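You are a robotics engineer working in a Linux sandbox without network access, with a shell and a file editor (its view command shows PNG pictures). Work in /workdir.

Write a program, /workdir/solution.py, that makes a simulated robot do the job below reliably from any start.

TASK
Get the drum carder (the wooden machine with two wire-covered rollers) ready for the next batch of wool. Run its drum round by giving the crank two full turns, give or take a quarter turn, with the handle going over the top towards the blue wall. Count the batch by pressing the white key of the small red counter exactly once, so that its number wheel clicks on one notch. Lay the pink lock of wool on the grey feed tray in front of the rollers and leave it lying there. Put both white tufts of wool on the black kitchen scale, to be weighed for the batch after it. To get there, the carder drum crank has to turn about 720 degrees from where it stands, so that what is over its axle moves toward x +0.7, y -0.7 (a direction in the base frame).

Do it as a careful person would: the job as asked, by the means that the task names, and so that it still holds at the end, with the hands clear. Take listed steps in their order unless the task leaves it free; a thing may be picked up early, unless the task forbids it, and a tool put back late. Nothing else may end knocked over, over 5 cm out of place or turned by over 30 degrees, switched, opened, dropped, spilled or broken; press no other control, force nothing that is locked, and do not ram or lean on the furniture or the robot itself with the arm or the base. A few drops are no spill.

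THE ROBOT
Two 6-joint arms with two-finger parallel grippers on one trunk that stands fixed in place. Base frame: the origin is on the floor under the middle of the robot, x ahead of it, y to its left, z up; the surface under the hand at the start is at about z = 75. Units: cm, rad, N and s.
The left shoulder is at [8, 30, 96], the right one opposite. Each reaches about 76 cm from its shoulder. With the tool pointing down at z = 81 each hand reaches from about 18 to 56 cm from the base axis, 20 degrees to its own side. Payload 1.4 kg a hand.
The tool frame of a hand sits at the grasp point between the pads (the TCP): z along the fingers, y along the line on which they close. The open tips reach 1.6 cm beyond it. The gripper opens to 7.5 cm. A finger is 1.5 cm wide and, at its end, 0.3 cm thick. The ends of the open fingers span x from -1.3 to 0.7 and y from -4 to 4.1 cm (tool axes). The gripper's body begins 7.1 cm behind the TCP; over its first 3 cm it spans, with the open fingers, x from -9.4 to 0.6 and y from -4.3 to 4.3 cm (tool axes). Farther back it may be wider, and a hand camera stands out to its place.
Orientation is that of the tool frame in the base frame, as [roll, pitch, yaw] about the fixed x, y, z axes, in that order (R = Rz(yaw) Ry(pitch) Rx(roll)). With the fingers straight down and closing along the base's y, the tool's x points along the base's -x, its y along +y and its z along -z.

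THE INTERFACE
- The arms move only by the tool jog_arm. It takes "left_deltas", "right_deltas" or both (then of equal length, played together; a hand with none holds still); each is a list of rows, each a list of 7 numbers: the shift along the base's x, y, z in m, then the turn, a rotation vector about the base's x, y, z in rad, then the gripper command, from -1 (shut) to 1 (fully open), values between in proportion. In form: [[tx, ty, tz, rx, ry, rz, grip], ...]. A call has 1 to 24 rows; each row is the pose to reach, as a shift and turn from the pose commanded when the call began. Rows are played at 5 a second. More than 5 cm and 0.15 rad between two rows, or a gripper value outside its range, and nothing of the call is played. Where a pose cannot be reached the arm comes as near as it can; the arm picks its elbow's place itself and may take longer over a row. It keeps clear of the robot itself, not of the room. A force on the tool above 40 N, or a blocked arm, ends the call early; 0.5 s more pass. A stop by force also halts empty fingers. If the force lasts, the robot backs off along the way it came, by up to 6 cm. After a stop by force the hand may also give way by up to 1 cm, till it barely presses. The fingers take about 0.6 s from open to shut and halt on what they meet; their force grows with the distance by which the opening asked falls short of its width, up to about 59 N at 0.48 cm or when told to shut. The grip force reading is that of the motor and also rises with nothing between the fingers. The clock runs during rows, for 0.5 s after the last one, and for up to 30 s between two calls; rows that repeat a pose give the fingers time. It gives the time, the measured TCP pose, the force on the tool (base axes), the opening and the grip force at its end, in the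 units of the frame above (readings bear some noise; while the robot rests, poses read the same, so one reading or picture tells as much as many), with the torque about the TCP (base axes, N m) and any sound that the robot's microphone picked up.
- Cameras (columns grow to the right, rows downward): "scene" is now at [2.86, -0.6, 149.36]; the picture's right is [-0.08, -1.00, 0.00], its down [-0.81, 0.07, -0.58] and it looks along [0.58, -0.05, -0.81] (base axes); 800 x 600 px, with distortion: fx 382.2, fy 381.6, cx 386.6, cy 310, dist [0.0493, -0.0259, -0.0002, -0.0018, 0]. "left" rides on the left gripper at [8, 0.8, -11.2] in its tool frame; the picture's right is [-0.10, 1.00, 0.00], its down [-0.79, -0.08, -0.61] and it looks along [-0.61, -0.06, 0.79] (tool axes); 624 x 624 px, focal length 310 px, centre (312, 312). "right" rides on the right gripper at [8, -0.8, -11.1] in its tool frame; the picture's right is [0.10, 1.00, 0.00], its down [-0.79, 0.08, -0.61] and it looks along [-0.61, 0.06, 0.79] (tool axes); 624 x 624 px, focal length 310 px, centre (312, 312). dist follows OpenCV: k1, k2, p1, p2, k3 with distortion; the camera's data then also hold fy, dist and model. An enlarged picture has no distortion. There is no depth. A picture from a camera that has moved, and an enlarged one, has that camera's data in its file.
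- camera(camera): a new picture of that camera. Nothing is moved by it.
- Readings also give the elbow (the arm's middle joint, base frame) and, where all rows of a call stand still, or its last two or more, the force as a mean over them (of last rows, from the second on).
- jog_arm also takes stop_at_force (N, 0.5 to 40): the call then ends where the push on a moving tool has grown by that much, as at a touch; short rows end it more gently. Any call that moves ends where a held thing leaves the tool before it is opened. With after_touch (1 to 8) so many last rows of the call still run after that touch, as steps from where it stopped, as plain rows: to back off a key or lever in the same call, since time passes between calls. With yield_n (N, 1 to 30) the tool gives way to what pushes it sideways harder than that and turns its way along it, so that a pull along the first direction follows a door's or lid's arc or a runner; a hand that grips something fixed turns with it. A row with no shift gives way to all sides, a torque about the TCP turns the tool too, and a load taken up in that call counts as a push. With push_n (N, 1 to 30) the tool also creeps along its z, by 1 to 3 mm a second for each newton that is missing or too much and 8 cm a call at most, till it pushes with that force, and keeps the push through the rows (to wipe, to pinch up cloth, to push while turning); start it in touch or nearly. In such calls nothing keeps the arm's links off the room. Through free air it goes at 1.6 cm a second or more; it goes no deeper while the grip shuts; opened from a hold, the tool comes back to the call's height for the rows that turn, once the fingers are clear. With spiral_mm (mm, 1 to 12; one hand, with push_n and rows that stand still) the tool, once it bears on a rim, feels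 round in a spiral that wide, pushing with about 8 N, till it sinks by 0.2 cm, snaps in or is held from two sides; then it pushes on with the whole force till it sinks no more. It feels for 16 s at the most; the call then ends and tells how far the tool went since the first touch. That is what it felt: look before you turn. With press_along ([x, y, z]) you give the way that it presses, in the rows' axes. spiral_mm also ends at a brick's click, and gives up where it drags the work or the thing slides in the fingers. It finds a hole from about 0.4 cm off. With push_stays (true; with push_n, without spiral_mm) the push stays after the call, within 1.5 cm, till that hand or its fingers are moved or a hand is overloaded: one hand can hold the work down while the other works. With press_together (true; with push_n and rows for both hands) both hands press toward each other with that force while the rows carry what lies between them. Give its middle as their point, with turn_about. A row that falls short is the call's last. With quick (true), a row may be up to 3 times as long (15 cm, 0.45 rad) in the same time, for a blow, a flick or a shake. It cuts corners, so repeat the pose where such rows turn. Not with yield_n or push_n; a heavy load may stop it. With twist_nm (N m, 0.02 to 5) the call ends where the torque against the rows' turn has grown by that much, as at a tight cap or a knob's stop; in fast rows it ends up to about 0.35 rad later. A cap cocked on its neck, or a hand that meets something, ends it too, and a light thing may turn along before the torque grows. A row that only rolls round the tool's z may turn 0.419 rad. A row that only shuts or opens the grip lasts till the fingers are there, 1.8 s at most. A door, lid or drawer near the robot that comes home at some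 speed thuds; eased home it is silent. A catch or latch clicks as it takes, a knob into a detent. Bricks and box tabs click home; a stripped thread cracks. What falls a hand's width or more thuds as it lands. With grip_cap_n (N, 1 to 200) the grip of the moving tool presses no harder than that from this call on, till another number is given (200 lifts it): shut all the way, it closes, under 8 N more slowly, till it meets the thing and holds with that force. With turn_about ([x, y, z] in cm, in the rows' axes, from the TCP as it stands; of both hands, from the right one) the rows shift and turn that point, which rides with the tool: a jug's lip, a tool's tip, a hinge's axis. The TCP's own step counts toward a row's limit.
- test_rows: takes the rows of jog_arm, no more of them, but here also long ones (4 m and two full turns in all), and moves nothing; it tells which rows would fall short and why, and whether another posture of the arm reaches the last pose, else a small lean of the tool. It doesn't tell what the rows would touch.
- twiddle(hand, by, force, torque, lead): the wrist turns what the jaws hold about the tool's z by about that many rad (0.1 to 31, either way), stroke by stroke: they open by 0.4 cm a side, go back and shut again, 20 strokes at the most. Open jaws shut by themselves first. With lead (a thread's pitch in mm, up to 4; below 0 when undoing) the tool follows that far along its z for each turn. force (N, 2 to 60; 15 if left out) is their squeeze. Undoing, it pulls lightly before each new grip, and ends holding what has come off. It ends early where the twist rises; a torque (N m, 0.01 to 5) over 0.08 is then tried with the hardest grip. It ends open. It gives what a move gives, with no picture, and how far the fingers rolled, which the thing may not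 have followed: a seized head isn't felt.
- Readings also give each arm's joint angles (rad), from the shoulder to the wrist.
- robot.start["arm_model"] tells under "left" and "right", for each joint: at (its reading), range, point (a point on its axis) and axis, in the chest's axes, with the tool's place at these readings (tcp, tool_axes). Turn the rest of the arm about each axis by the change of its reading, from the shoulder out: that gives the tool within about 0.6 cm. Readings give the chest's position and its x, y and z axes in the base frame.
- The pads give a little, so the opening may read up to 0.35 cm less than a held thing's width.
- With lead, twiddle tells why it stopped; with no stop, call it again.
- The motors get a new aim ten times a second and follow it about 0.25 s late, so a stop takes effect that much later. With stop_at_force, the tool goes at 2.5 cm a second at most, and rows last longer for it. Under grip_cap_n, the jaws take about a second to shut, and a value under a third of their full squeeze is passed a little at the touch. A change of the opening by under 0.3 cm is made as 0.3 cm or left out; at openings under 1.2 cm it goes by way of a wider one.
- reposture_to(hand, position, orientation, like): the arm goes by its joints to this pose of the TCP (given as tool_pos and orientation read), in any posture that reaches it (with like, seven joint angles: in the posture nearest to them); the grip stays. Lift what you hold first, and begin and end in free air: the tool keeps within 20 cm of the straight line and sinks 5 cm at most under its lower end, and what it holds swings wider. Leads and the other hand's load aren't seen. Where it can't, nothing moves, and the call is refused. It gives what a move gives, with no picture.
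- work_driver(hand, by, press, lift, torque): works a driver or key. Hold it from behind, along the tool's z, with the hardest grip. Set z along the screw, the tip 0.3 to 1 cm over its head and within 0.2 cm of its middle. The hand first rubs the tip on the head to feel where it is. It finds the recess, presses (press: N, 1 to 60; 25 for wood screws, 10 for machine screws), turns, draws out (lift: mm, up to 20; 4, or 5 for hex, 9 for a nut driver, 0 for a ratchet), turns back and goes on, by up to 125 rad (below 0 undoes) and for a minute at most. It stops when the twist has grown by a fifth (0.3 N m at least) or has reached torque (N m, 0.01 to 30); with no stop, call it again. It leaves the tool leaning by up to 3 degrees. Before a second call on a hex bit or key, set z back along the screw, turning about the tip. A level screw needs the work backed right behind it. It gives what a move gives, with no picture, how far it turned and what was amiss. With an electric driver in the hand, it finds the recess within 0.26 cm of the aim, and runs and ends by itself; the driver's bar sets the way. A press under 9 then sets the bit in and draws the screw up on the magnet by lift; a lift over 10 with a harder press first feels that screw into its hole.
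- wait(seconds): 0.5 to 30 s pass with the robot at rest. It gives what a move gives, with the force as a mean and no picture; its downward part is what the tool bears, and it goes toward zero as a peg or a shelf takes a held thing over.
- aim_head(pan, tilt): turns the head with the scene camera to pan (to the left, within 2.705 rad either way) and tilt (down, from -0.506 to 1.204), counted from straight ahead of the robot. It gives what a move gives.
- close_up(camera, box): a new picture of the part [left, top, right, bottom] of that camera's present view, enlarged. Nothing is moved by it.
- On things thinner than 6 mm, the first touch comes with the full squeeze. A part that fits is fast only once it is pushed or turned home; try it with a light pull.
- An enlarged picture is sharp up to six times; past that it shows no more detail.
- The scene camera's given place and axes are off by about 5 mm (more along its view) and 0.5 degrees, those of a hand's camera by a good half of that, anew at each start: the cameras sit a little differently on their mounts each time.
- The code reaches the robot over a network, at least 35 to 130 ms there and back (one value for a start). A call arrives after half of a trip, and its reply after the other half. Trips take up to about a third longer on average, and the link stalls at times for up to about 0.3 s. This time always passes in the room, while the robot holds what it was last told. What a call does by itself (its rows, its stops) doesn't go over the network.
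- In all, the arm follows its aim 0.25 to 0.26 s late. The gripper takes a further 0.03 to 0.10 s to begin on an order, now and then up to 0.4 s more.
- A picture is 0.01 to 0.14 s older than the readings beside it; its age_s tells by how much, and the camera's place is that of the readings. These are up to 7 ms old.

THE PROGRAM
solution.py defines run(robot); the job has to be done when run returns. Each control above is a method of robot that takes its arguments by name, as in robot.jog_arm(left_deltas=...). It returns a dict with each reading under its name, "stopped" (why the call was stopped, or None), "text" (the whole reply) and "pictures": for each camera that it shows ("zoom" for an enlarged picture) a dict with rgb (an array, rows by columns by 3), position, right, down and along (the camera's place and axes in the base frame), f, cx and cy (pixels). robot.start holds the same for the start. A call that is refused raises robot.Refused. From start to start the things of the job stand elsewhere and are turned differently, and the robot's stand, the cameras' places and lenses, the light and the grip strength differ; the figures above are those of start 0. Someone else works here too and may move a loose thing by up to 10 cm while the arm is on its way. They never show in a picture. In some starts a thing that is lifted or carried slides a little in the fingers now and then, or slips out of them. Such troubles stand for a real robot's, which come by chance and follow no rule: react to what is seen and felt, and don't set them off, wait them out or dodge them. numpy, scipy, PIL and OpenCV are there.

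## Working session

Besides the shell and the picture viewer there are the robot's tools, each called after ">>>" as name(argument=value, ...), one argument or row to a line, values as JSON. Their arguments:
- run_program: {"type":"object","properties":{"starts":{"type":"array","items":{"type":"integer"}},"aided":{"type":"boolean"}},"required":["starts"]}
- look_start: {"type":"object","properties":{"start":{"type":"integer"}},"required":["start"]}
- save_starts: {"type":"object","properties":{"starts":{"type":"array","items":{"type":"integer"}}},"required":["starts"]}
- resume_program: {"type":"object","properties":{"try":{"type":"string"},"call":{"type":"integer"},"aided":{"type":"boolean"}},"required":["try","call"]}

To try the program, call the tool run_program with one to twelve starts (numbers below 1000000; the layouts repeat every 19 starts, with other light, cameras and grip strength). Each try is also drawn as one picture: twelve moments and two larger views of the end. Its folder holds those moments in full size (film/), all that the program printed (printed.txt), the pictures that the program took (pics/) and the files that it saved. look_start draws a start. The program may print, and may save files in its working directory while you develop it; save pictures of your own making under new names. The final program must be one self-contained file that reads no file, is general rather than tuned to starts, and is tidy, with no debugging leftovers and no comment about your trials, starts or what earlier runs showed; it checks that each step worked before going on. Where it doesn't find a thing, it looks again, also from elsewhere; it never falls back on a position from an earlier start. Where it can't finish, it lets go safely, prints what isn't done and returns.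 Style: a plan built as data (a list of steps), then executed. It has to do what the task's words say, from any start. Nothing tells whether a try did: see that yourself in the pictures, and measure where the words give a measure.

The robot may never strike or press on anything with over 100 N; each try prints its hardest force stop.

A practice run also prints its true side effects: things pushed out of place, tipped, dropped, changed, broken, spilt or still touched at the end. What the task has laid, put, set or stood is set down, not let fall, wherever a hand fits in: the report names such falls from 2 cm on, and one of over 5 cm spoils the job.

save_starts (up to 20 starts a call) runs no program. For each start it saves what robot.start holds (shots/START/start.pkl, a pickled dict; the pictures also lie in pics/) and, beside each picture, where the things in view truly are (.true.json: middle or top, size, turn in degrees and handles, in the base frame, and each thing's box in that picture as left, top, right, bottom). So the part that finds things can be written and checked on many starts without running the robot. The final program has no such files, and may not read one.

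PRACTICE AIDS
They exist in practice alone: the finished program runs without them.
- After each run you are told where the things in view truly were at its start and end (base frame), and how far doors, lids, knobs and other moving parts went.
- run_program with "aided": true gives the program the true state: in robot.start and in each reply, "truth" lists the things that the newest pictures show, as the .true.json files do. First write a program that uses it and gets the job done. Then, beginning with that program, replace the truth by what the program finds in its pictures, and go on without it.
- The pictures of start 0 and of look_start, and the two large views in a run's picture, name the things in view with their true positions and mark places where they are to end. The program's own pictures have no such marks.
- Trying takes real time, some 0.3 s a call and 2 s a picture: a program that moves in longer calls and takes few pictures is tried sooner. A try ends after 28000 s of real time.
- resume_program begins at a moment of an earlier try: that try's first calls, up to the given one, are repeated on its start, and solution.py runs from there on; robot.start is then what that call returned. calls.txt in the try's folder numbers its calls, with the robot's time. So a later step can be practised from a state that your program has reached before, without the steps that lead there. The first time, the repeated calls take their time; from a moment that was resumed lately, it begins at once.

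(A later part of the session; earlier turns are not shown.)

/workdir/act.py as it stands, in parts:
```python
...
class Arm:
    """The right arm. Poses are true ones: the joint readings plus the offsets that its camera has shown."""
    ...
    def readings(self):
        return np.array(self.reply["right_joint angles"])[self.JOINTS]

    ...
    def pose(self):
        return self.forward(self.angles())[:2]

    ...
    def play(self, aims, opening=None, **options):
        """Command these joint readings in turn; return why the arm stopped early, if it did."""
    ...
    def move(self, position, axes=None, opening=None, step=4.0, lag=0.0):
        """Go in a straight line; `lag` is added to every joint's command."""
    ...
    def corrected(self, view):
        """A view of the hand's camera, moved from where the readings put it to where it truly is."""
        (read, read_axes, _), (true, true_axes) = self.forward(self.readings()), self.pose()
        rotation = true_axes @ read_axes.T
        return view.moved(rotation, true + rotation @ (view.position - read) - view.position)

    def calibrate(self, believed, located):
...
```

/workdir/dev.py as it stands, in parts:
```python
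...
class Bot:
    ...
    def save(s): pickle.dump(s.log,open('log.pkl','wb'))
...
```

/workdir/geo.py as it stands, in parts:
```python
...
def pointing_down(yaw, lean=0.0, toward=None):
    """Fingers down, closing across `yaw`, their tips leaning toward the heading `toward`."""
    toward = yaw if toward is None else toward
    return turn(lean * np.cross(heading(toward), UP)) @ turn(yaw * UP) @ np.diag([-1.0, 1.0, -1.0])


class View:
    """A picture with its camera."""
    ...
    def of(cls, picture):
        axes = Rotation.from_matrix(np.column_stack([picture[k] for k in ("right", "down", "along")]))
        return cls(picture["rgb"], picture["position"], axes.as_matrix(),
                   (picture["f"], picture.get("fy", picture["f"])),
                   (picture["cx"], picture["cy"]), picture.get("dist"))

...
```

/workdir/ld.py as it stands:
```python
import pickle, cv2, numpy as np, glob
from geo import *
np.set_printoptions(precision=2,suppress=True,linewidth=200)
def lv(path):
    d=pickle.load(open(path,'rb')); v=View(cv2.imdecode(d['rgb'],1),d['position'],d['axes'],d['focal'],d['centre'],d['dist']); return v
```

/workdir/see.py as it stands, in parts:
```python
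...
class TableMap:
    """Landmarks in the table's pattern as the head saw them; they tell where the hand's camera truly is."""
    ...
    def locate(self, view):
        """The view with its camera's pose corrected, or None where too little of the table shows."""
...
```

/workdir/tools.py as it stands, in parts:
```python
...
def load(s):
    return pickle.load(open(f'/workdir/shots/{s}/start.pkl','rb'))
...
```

View /workdir/o.png

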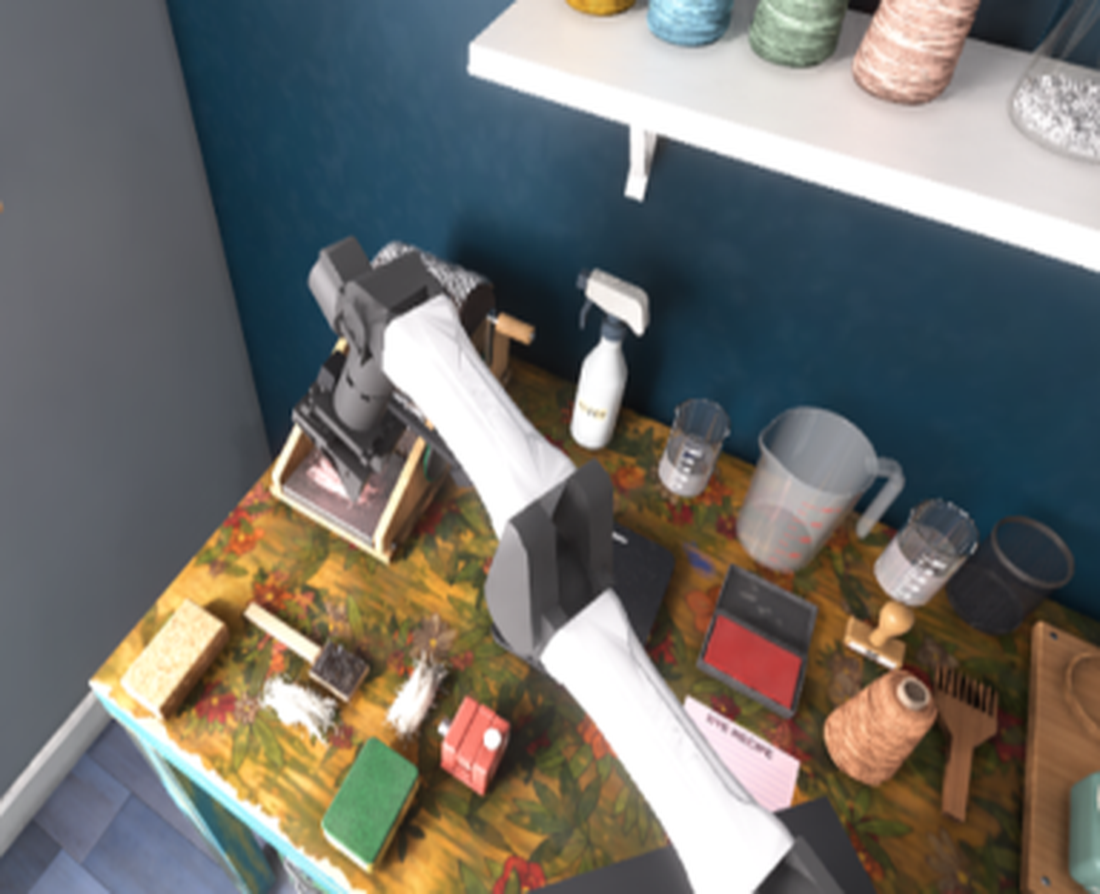

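```bash
cd /workdir && cp solution.py full.py && cat > solution.py <<'E'
import sys,pickle
sys.path.insert(0,'/workdir')
from ld import lv
import full as S
import numpy as np
def run(robot):
    st=pickle.load(open('/workdir/shots/4/start.pkl','rb'))
    class R: start=st
    arm=S.Arm(R); arm.robot=robot; arm.reply=robot.start; arm.aim=arm.readings()
    arm.offsets=np.radians([-1,4,-3,7,1,-7.]); arm.opening=0
    M=S.TableMap(lv('/workdir/runs/017_start4/v12_survey.pkl'))
    np.set_printoptions(precision=1,suppress=True,linewidth=200)
    def look(tag):
        r=robot.camera(camera='right')
        v=arm.corrected(S.View.of(r['pictures']['right'])); l=M.locate(v)
        if l is not None: arm.calibrate(v,l)
        print(tag,np.degrees(arm.readings()),'off',np.degrees(arm.offsets),arm.pose()[0],l is not None and M.stat[0],arm.reply['right_contact_force'],[t['centre'] for t in r['truth'] if 'wool' in t['name']][:1])
    look('first')
    arm.reply=robot.wait(seconds=2); look('waited')
    for d in (0.03,0.03,0.03,0.06,-0.03,-0.03,-0.03,-0.06,0.15):
        arm.play([arm.aim+np.array([0,-0.5,1,-0.5,0,0])*d]); look('el%+.2f'%d)
    for d in (-0.03,-0.03,-0.06,0.03,0.03,0.03):
        arm.play([arm.aim+np.array([0,1,0,0,0,0])*d]); look('sh%+.2f'%d)
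E
```

```text
(no output)
```

>>> resume_program(
  try="017_start4",
  call=175,
  aided=true,
)

```text
start 4: the program ran to its end; ended at 218 s after 33 calls; force stops 0; side effects: wool lock is still touched; picture: runs/018_start4/film.png
truly, at the start (base frame, cm): carder drum crank middle [79.5, -20.2, 85.8], turned to 0.0 degrees (shut 0.0, open 360.0); counter key middle [29.8, -15.4, 80.7], slid to -0.0 (shut 0.0, open 0.5); lock of wool middle [36.4, 10.3, 76.0], turned -135.0 degrees; feed tray of the carder top [63.8, -4.4, 78.0], turned -135.0 degrees; lock of wool middle [40.5, 4.3, 76.0], turned 49.0 degrees; kitchen scale pan top [45.1, -33.8, 76.8], turned -135.0 degrees; wisp of wool middle [38.0, -9.1, 76.1], turned -47.0 degrees; number wheel middle [31.1, -13.6, 77.7], turned to -0.0 degrees (shut 0.0, open 360.0); row counter middle [31.1, -14.1, 77.5], turned -135.0 degrees; kitchen scale tare button middle [33.9, -30.3, 76.9], slid to -0.0 (shut 0.0, open 0.2); sponge middle [29.0, -2.1, 76.6]; kitchen scale middle [43.8, -32.5, 75.9], turned -135.0 degrees; sanding block middle [48.8, 17.7, 76.5], turned -45.0 degrees; index card middle [23.7, -42.1, 75.0], turned -135.0 degrees; wire drum brush middle [47.0, 3.2, 76.1], turned -135.0 degrees; ink pad middle [34.6, -51.6, 75.8], turned -135.0 degrees
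truly, at the end (base frame, cm): carder drum crank middle [79.5, -20.2, 85.8], turned to 716.0 degrees (shut 0.0, open 360.0); counter key middle [29.8, -15.4, 80.7], slid to -0.0 (shut 0.0, open 0.5); lock of wool middle [61.5, -4.3, 86.8], turned -136.0 degrees; feed tray of the carder top [63.8, -4.4, 78.0], turned -135.0 degrees; lock of wool middle [40.5, 4.3, 76.0], turned 49.0 degrees; wisp of wool middle [38.0, -9.1, 76.1], turned -47.0 degrees; carder feed roller middle [70.8, -12.5, 81.6], turned to 143.2 degrees (shut 0.0, open 360.0); wire drum brush middle [47.0, 3.2, 76.1], turned -135.0 degrees; sanding block middle [48.8, 17.7, 76.5], turned -45.0 degrees; number wheel middle [31.1, -13.6, 77.7], turned to 35.7 degrees (shut 0.0, open 360.0); row counter middle [31.1, -14.1, 77.5], turned -135.0 degrees; sponge middle [29.0, -2.1, 76.6]; kitchen scale middle [43.8, -32.5, 75.9], turned -135.0 degrees; mister trigger middle [69.9, -40.4, 92.6], turned to -0.0 degrees (shut 0.0, open 20.0); top notions cabinet drawer middle [43.7, -2.7, 53.7], slid to 0.0 (shut 0.0, open 31.5); water mister middle [67.8, -42.5, 86.0], turned -135.0 degrees
truly, parts that move: carder drum crank turns from 0 (shut) to 360 (open) degrees: 0 at the start, 0 to 716 on the way, 716 at the end; counter key slides from 0 (shut) to 5 (open) mm: -0 at the start, -0 to 5 on the way, -0 at the end; number wheel turns from 0 (shut) to 360 (open) degrees: -0 at the start, -0 to 35.7 on the way, 35.7 at the end; kitchen scale tare button slides from 0 (shut) to 2 (open) mm: -0 at the start, -0 to -0 on the way, -0 at the end; winder crank turns from 0 (shut) to 360 (open) degrees: 0 at the start, 0 to 0 on the way, 0 at the end; carder feed roller turns from 0 (shut) to 360 (open)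 degrees: 0 at the start, 0 to 143.2 on the way, 143.2 at the end; top notions cabinet drawer slides from 0 (shut) to 315 (open) mm: 0 at the start, 0 to 0 on the way, 0 at the end; second notions cabinet drawer slides from 0 (shut) to 315 (open) mm: 0 at the start, 0 to 0 on the way, 0 at the end
first [ 24.1  61.8  38.4  39.2  79.2 -12.2] off [ 0.3  4.8  0.1  9.3  1.  -4.9] [58.5 -4.4 82.5] 195 [-13.8, -5.8, -2.3] [[59.3, -5.2, 81.1]]
waited [ 24.1  62.1  37.2  40.2  79.2 -12.2] off [ 0.3  1.1  0.1  5.5  1.1 -4.8] [60.5 -3.5 87. ] 159 [-13.8, -5.4, -0.7] [[61.6, -4.2, 85.6]]
el+0.03 [ 24.   63.1  37.9  40.3  79.2 -12.2] off [ 0.4  1.6 -0.7  5.9  1.1 -4.8] [60.2 -3.7 85.5] 300 [9.0, 3.9, 1.1] [[61.1, -4.4, 84.0]]
el+0.03 [ 24.   62.9  39.5  39.8  79.2 -12.2] off [ 0.4  2.3 -2.   6.5  1.1 -4.8] [60.  -3.8 84.8] 281 [9.1, 5.5, 1.0] [[60.9, -4.5, 83.3]]
el+0.03 [ 24.   61.9  41.4  38.8  79.2 -12.2] off [ 0.4  2.9 -3.4  7.3  1.1 -4.9] [59.9 -3.9 84.9] 290 [11.4, 6.0, 0.3] [[60.8, -4.6, 83.4]]
el+0.06 [ 24.   59.7  45.3  37.   79.2 -12.3] off [ 0.4  3.8 -5.   8.1  1.2 -4.8] [59.7 -3.9 85.1] 297 [13.7, 6.2, -0.4] [[60.6, -4.7, 83.4]]
el-0.03 [ 24.   59.1  43.7  37.1  79.2 -12.3] off [ 0.4  3.3 -4.2  7.6  1.1 -4.8] [60.3 -3.7 86.7] 305 [-9.4, -3.1, -1.5] [[61.3, -4.4, 85.3]]
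el-0.03 [ 24.   59.6  43.   37.4  79.2 -12.3] off [ 0.4  3.2 -4.1  7.5  1.1 -4.8] [60.4 -3.7 86.6] 295 [-8.9, -3.4, -0.7] [[61.4, -4.4, 85.1]]
el-0.03 [ 24.   60.5  41.3  38.2  79.2 -12.3] off [ 0.4  2.6 -2.8  6.8  1.1 -4.8] [60.4 -3.7 86.6] 297 [-9.1, -4.1, -1.2] [[61.4, -4.3, 85.1]]
el-0.06 [ 24.1  62.7  37.3  40.3  79.2 -12.3] off [ 0.3  1.5 -0.   5.9  1.  -4.8] [60.2 -3.6 86. ] 313 [-14.5, -6.2, -2.4] [[61.1, -4.5, 84.5]]
el+0.15 [ 24.   61.1  44.1  38.4  79.2 -12.3] off [ 0.4  2.3 -5.1  6.8  1.1 -4.9] [60.2 -3.8 85.9] 248 [14.4, 7.1, 0.5] [[61.4, -4.4, 84.8]]
sh-0.03 [ 23.9  58.4  44.4  37.4  78.9 -12.3] off [ 0.4  3.6 -4.5  7.7  1.1 -4.9] [60.1 -3.8 86.8] 296 [-1.4, 0.0, -1.4] [[61.1, -4.4, 85.4]]
sh-0.03 [ 23.9  56.7  44.7  37.   78.9 -12.3] off [ 0.4  3.6 -4.3  7.5  1.1 -4.8] [60.3 -3.7 88.3] 317 [14.0, 6.6, 0.4] [[61.3, -4.3, 86.9]]
sh-0.06 [ 23.9  52.1  45.8  36.8  78.9 -12.3] off [ 0.4  3.2 -3.4  6.8  1.1 -4.8] [60.5 -3.7 92.4] 313 [1.0, -0.1, 0.2] [[61.6, -4.2, 90.9]]
sh+0.03 [ 23.9  52.2  48.   35.1  78.9 -12.4] off [ 0.5  3.6 -4.4  7.5  1.2 -4.8] [60.4 -3.6 91.3] 315 [-8.8, -3.7, -1.8] [[61.6, -4.2, 89.8]]
sh+0.03 [ 23.9  54.1  47.6  35.1  78.9 -12.3] off [ 0.3  3.7 -4.8  7.7  1.1 -4.9] [60.4 -3.7 89.7] 293 [-9.0, -3.5, -1.3] [[61.5, -4.2, 88.3]]
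sh+0.03 [ 23.9  56.2  46.5  35.4  78.8 -12.3] off [ 0.4  3.6 -4.9  7.9  1.1 -4.9] [60.4 -3.7 88.2] 306 [0.5, 0.1, -1.3] [[61.5, -4.3, 86.8]]
```

```bash
cd /workdir && sed -n 174,182p runs/018_start4/calls.txt; ls runs/018_start4/pics | head -4; cat runs/018_start4/pics/$(ls runs/018_start4/pics | grep json | head -1); cat > solution.py <<'E'
import sys,pickle
import numpy as np
def run(robot):
    def look(tag):
        r=robot.camera(camera='right'); p=r['pictures']['right']
        print(tag,r.get('time'),p.get('age_s'),p['position'],r.get('right_joint angles'),[t['centre'] for t in r['truth'] if 'wool' in t['name']][:1])
    print(robot.start['time'],robot.start['right_joint angles'],robot.start['right_tool_pos'])
    for i in range(12): look(i)
    print(robot.camera(camera='right')['text'])
    r=robot.wait(seconds=1); print(r['time'],r['right_joint angles'],r['right_tool_pos']); look('w')
E
```

```text
174 186.7 s jog_arm
175 189.3 s jog_arm
176 190.1 s camera
177 193.4 s wait
178 193.5 s camera
179 195.1 s jog_arm
180 195.2 s camera
181 196.7 s jog_arm
182 196.8 s camera
204_right.json
204_right.png
206_right.json
206_right.png
{"position": [52.58, -11.6, 92.01], "right": [-0.7001, 0.7113, -0.0623], "down": [0.0901, 0.1745, 0.9805], "along": [0.7083, 0.6809, -0.1863], "f": 309.8, "cx": 312.0, "cy": 312.0, "age_s": 0.02}
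```

>>> resume_program(
  try="017_start4",
  call=175,
  aided=true,
)

```text
start 4: the program ran to its end; ended at 193 s after 15 calls; force stops 0; side effects: wool lock is still touched; picture: runs/019_start4/film.png
truly, at the start (base frame, cm): carder drum crank middle [79.5, -20.2, 85.8], turned to 0.0 degrees (shut 0.0, open 360.0); counter key middle [29.8, -15.4, 80.7], slid to -0.0 (shut 0.0, open 0.5); lock of wool middle [36.4, 10.3, 76.0], turned -135.0 degrees; feed tray of the carder top [63.8, -4.4, 78.0], turned -135.0 degrees; lock of wool middle [40.5, 4.3, 76.0], turned 49.0 degrees; kitchen scale pan top [45.1, -33.8, 76.8], turned -135.0 degrees; wisp of wool middle [38.0, -9.1, 76.1], turned -47.0 degrees; number wheel middle [31.1, -13.6, 77.7], turned to -0.0 degrees (shut 0.0, open 360.0); row counter middle [31.1, -14.1, 77.5], turned -135.0 degrees; kitchen scale tare button middle [33.9, -30.3, 76.9], slid to -0.0 (shut 0.0, open 0.2); sponge middle [29.0, -2.1, 76.6]; kitchen scale middle [43.8, -32.5, 75.9], turned -135.0 degrees; sanding block middle [48.8, 17.7, 76.5], turned -45.0 degrees; index card middle [23.7, -42.1, 75.0], turned -135.0 degrees; wire drum brush middle [47.0, 3.2, 76.1], turned -135.0 degrees; ink pad middle [34.6, -51.6, 75.8], turned -135.0 degrees
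truly, at the end (base frame, cm): carder drum crank middle [79.5, -20.2, 85.8], turned to 716.0 degrees (shut 0.0, open 360.0); counter key middle [29.8, -15.4, 80.7], slid to -0.0 (shut 0.0, open 0.5); lock of wool middle [61.5, -4.3, 85.8], turned -136.0 degrees; feed tray of the carder top [63.8, -4.4, 78.0], turned -135.0 degrees; lock of wool middle [40.5, 4.3, 76.0], turned 49.0 degrees; wisp of wool middle [38.0, -9.1, 76.1], turned -47.0 degrees; carder feed roller middle [70.8, -12.5, 81.6], turned to 143.2 degrees (shut 0.0, open 360.0); wire drum brush middle [47.0, 3.2, 76.1], turned -135.0 degrees; sanding block middle [48.8, 17.7, 76.5], turned -45.0 degrees; number wheel middle [31.1, -13.6, 77.7], turned to 35.7 degrees (shut 0.0, open 360.0); row counter middle [31.1, -14.1, 77.5], turned -135.0 degrees; sponge middle [29.0, -2.1, 76.6]; kitchen scale middle [43.8, -32.5, 75.9], turned -135.0 degrees; mister trigger middle [69.9, -40.4, 92.6], turned to -0.0 degrees (shut 0.0, open 20.0); top notions cabinet drawer middle [43.7, -2.7, 53.7], slid to 0.0 (shut 0.0, open 31.5); water mister middle [67.8, -42.5, 86.0], turned -135.0 degrees
truly, parts that move: carder drum crank turns from 0 (shut) to 360 (open) degrees: 0 at the start, 0 to 716 on the way, 716 at the end; counter key slides from 0 (shut) to 5 (open) mm: -0 at the start, -0 to -0 on the way, -0 at the end; number wheel turns from 0 (shut) to 360 (open) degrees: -0 at the start, -0 to 35.7 on the way, 35.7 at the end; kitchen scale tare button slides from 0 (shut) to 2 (open) mm: -0 at the start, -0 to -0 on the way, -0 at the end; carder feed roller turns from 0 (shut) to 360 (open) degrees: 143.2 at the start, 143.2 to 143.2 on the way, 143.2 at the end; top notions cabinet drawer slides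 from 0 (shut) to 315 (open) mm: 0 at the start, 0 to 0 on the way, 0 at the end; mister trigger turns from 0 (shut) to 20 (open) degrees: -0 at the start, -0 to -0 on the way, -0 at the end
189.3 [0.421, 1.079, 0.0, 0.67, 0.684, 1.382, -0.213] [62.36, -2.36, 89.13]
0 None 0.037 [ 52.59 -11.57  92.22] None [[60.1, -4.9, 82.7]]
1 None 0.034 [ 52.77 -11.54  92.45] None [[60.1, -4.9, 82.6]]
2 None 0.03 [ 52.85 -11.49  92.21] None [[59.9, -4.9, 81.9]]
3 None 0.027 [ 52.67 -11.58  92.11] None [[59.5, -5.1, 81.3]]
4 None 0.014 [ 52.67 -11.57  92.22] None [[59.3, -5.2, 81.2]]
5 None 0.02 [ 52.59 -11.61  91.97] None [[59.3, -5.2, 81.3]]
6 None 0.03 [ 52.51 -11.63  92.01] None [[59.4, -5.2, 81.6]]
7 None 0.014 [ 52.51 -11.63  92.04] None [[59.7, -5.1, 82.1]]
8 None 0.034 [ 52.5  -11.64  92.04] None [[59.9, -5.0, 82.5]]
9 None 0.02 [ 52.5  -11.64  92.04] None [[60.1, -4.9, 82.9]]
10 None 0.027 [ 52.5  -11.64  92.03] None [[60.3, -4.8, 83.3]]
11 None 0.014 [ 52.5  -11.64  92.04] None [[60.5, -4.7, 83.7]]
taken
192.7 [0.421, 1.084, 0.0, 0.649, 0.702, 1.382, -0.213] [62.41, -2.43, 89.35]
w None 0.014 [ 52.65 -11.59  92.23] None [[61.5, -4.3, 85.8]]
```

```bash
cd /workdir && cat > solution.py <<'E'
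import sys,pickle
sys.path.insert(0,'/workdir')
import full as S
import numpy as np
def run(robot):
    st=pickle.load(open('/workdir/shots/4/start.pkl','rb'))
    class R: start=st
    arm=S.Arm(R); arm.robot=robot; arm.reply=robot.start; arm.aim=arm.readings()
    arm.offsets=np.radians([-1,4,-3,7,1,-7.]); arm.opening=0
    np.set_printoptions(precision=1,suppress=True,linewidth=200)
    def watch(tag):
        out=[]
        for i in range(5):
            r=robot.camera(camera='right')
            c=[np.array(t['centre']) for t in r['truth'] if 'wool' in t['name']]
            out.append(min(c,key=lambda x:np.linalg.norm(x-arm.pose()[0]))-arm.pose()[0])
            arm.reply=robot.wait(seconds=0.6)
        print(tag,np.degrees(arm.readings()).round(),arm.reply['right_contact_force'],*out)
    watch('lifted')
    P,A=arm.pose()
    T=np.array([61.4,-5.1,85]);d=lambda l:S.pointing_down(np.radians(45),np.radians(l),np.radians(35))
    arm.move(T,d(34));watch('tray34 fast')
    arm.move(P,A);watch('back fast')
    arm.move(T,d(34),step=1.5);watch('tray34 slow')
    arm.move(P,A)
    arm.move(T,d(44));watch('tray44 fast')
    arm.move(np.array([45,-33,86.]),S.pointing_down(0.5,0.3));watch('scale fast')
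    arm.move(P,A);watch('back fast')
E
```

```text
(no output)
```

>>> resume_program(
  try="017_start4",
  call=174,
  aided=true,
)

```text
start 4: the program ran to its end; ended at 254 s after 77 calls; force stops 0; side effects: wool lock is still touched; picture: runs/020_start4/film.png
truly, at the start (base frame, cm): carder drum crank middle [79.5, -20.2, 85.8], turned to 0.0 degrees (shut 0.0, open 360.0); counter key middle [29.8, -15.4, 80.7], slid to -0.0 (shut 0.0, open 0.5); lock of wool middle [36.4, 10.3, 76.0], turned -135.0 degrees; feed tray of the carder top [63.8, -4.4, 78.0], turned -135.0 degrees; lock of wool middle [40.5, 4.3, 76.0], turned 49.0 degrees; kitchen scale pan top [45.1, -33.8, 76.8], turned -135.0 degrees; wisp of wool middle [38.0, -9.1, 76.1], turned -47.0 degrees; number wheel middle [31.1, -13.6, 77.7], turned to -0.0 degrees (shut 0.0, open 360.0); row counter middle [31.1, -14.1, 77.5], turned -135.0 degrees; kitchen scale tare button middle [33.9, -30.3, 76.9], slid to -0.0 (shut 0.0, open 0.2); sponge middle [29.0, -2.1, 76.6]; kitchen scale middle [43.8, -32.5, 75.9], turned -135.0 degrees; sanding block middle [48.8, 17.7, 76.5], turned -45.0 degrees; index card middle [23.7, -42.1, 75.0], turned -135.0 degrees; wire drum brush middle [47.0, 3.2, 76.1], turned -135.0 degrees; ink pad middle [34.6, -51.6, 75.8], turned -135.0 degrees
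truly, at the end (base frame, cm): carder drum crank middle [79.5, -20.2, 85.8], turned to 716.0 degrees (shut 0.0, open 360.0); counter key middle [29.8, -15.4, 80.7], slid to -0.0 (shut 0.0, open 0.5); lock of wool middle [31.7, 8.0, 83.5], turned -144.0 degrees; feed tray of the carder top [63.8, -4.4, 78.0], turned -135.0 degrees; lock of wool middle [40.5, 4.3, 76.0], turned 49.0 degrees; wisp of wool middle [38.0, -9.1, 76.1], turned -47.0 degrees; sponge middle [29.0, -2.1, 76.6]; wire drum brush middle [47.0, 3.2, 76.1], turned -135.0 degrees; sanding block middle [48.8, 17.7, 76.5], turned -45.0 degrees; number wheel middle [31.1, -13.6, 77.7], turned to 35.7 degrees (shut 0.0, open 360.0); row counter middle [31.1, -14.1, 77.5], turned -135.0 degrees; top notions cabinet drawer middle [43.7, -2.7, 53.7], slid to 0.0 (shut 0.0, open 31.5); kitchen scale middle [43.8, -32.5, 75.9], turned -135.0 degrees; carder feed roller middle [70.8, -12.5, 81.6], turned to 143.2 degrees (shut 0.0, open 360.0); second notions cabinet drawer middle [43.7, -2.7, 44.1], slid to 0.0 (shut 0.0, open 31.5)
truly, parts that move: carder drum crank turns from 0 (shut) to 360 (open) degrees: 0 at the start, 0 to 716 on the way, 716 at the end; counter key slides from 0 (shut) to 5 (open) mm: -0 at the start, -0 to 5 on the way, -0 at the end; number wheel turns from 0 (shut) to 360 (open) degrees: -0 at the start, -0 to 35.7 on the way, 35.7 at the end; kitchen scale tare button slides from 0 (shut) to 2 (open) mm: -0 at the start, -0 to -0 on the way, -0 at the end; winder crank turns from 0 (shut) to 360 (open) degrees: 0 at the start, 0 to 0 on the way, 0 at the end; carder feed roller turns from 0 (shut) to 360 (open) degrees: 0 at the start, 0 to 143.2 on the way, 143.2 at the end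; top notions cabinet drawer slides from 0 (shut) to 315 (open) mm: 0 at the start, 0 to 0 on the way, 0 at the end; second notions cabinet drawer slides from 0 (shut) to 315 (open) mm: 0 at the start, 0 to 0 on the way, 0 at the end
lifted [ 60.  28. 100.  17. 101.  27.] [0.5, -0.2, -2.3] [ 1.  -0.4 -1. ] [ 1.  -0.4 -1. ] [ 1.  -0.4 -1. ] [ 1.  -0.4 -0.9] [ 1.  -0.4 -0.9]
tray34 fast [ 25.  58.  46.  35.  82. -12.] [-7.6, -3.0, -1.7] [-0.7  0.2 -2.9] [ 0.7  0.9 -0.2] [ 0.8  0.9 -0.2] [ 0.8  0.9 -0. ] [ 0.8  0.9 -0. ]
back fast [ 60.  28. 100.  18. 100.  27.] [2.3, 4.0, -0.1] [1.8 0.8 0.1] [ 1.1 -0.4 -1.2] [ 1.1 -0.4 -1.2] [ 1.1 -0.3 -1.1] [ 1.1 -0.3 -1.1]
tray34 slow [ 25.  58.  45.  34.  83. -12.] [-9.4, -4.4, -2.2] [ 0.1  0.6 -1.3] [ 0.7  0.9 -0.1] [ 0.7  0.9 -0.1] [ 0.7  0.9 -0. ] [ 0.7  0.9 -0.1]
tray44 fast [ 24.  46.  72.  10.  80. -11.] [-6.4, -3.2, -0.5] [ 1.3  1.1 -0.2] [ 1.3  1.2 -0.2] [ 1.3  1.2 -0.2] [ 1.3  1.2 -0.2] [ 1.3  1.2 -0.2]
scale fast [ -5.  21. 103.  33.  79. -26.] [3.3, -1.1, -0.1] [ 0.9  1.3 -1. ] [ 0.9  1.4 -1. ] [ 0.9  1.4 -1.1] [ 0.9  1.4 -1.1] [ 0.9  1.4 -1.1]
back fast [ 61.  26. 101.  18. 101.  27.] [-1.9, -3.4, 0.2] [ 1.2 -0.3 -1.5] [ 1.2 -0.3 -1.5] [ 1.2 -0.3 -1.5] [ 1.1 -0.4 -1.6] [ 1.1 -0.4 -1.6]
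```

```bash
cd /workdir && ls runs | grep 015; cat tools.py | head -40; cat > e4.py <<'E'
import pickle,glob,numpy as np,cv2
from PIL import Image
G=pickle.load(open(glob.glob('runs/015*/log.pkl')[0],'rb'))
L=[g for g in G if g['tag'] in('wool','shut','lift','over','down','left')]
print([g['tag'] for g in L])
ims=[cv2.resize(g['pic']['rgb'],(312,312),interpolation=cv2.INTER_AREA) for g in L]
Image.fromarray(np.vstack([np.hstack(ims[i*6:i*6+6]) for i in range(3)])).save('o.png')
E
python e4.py
```

```text
015_start0
import pickle, json, numpy as np
from PIL import Image, ImageDraw
def load(s):
    return pickle.load(open(f'/workdir/shots/{s}/start.pkl','rb'))
def truth(s):
    out=[]
    for c in ['scene','right','left']:
        for t in json.load(open(f'/workdir/shots/{s}/pics/000_{c}.true.json'))['things']:
            key=(t['name'],tuple(t.get('centre',t.get('top'))))
            if key not in [(o['name'],tuple(o.get('centre',o.get('top')))) for o in out]: out.append(t)
    return out
def sheet(ims,cols,path,size=None,labels=None):
    ims=[Image.fromarray(i) if isinstance(i,np.ndarray) else i for i in ims]
    if size: ims=[i.resize(size,Image.LANCZOS) for i in ims]
    w=max(i.size[0] for i in ims);h=max(i.size[1] for i in ims)
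    rows=(len(ims)+cols-1)//cols
    S=Image.new('RGB',(w*cols,h*rows))
    for k,i in enumerate(ims):
        i=i.convert('RGB')
        if labels: ImageDraw.Draw(i).text((3,3),str(labels[k]),fill=(255,255,0))
        S.paste(i,((k%cols)*w,(k//cols)*h))
    S.save(path)
def pic(path):
    c=json.load(open(path+'.json')); c['rgb']=np.array(Image.open(path+'.png').convert('RGB')); return c
['wool', 'shut', 'lift', 'over', 'down', 'left', 'wool', 'shut', 'lift', 'over', 'down', 'left', 'wool', 'shut', 'lift', 'over', 'down', 'left']
```

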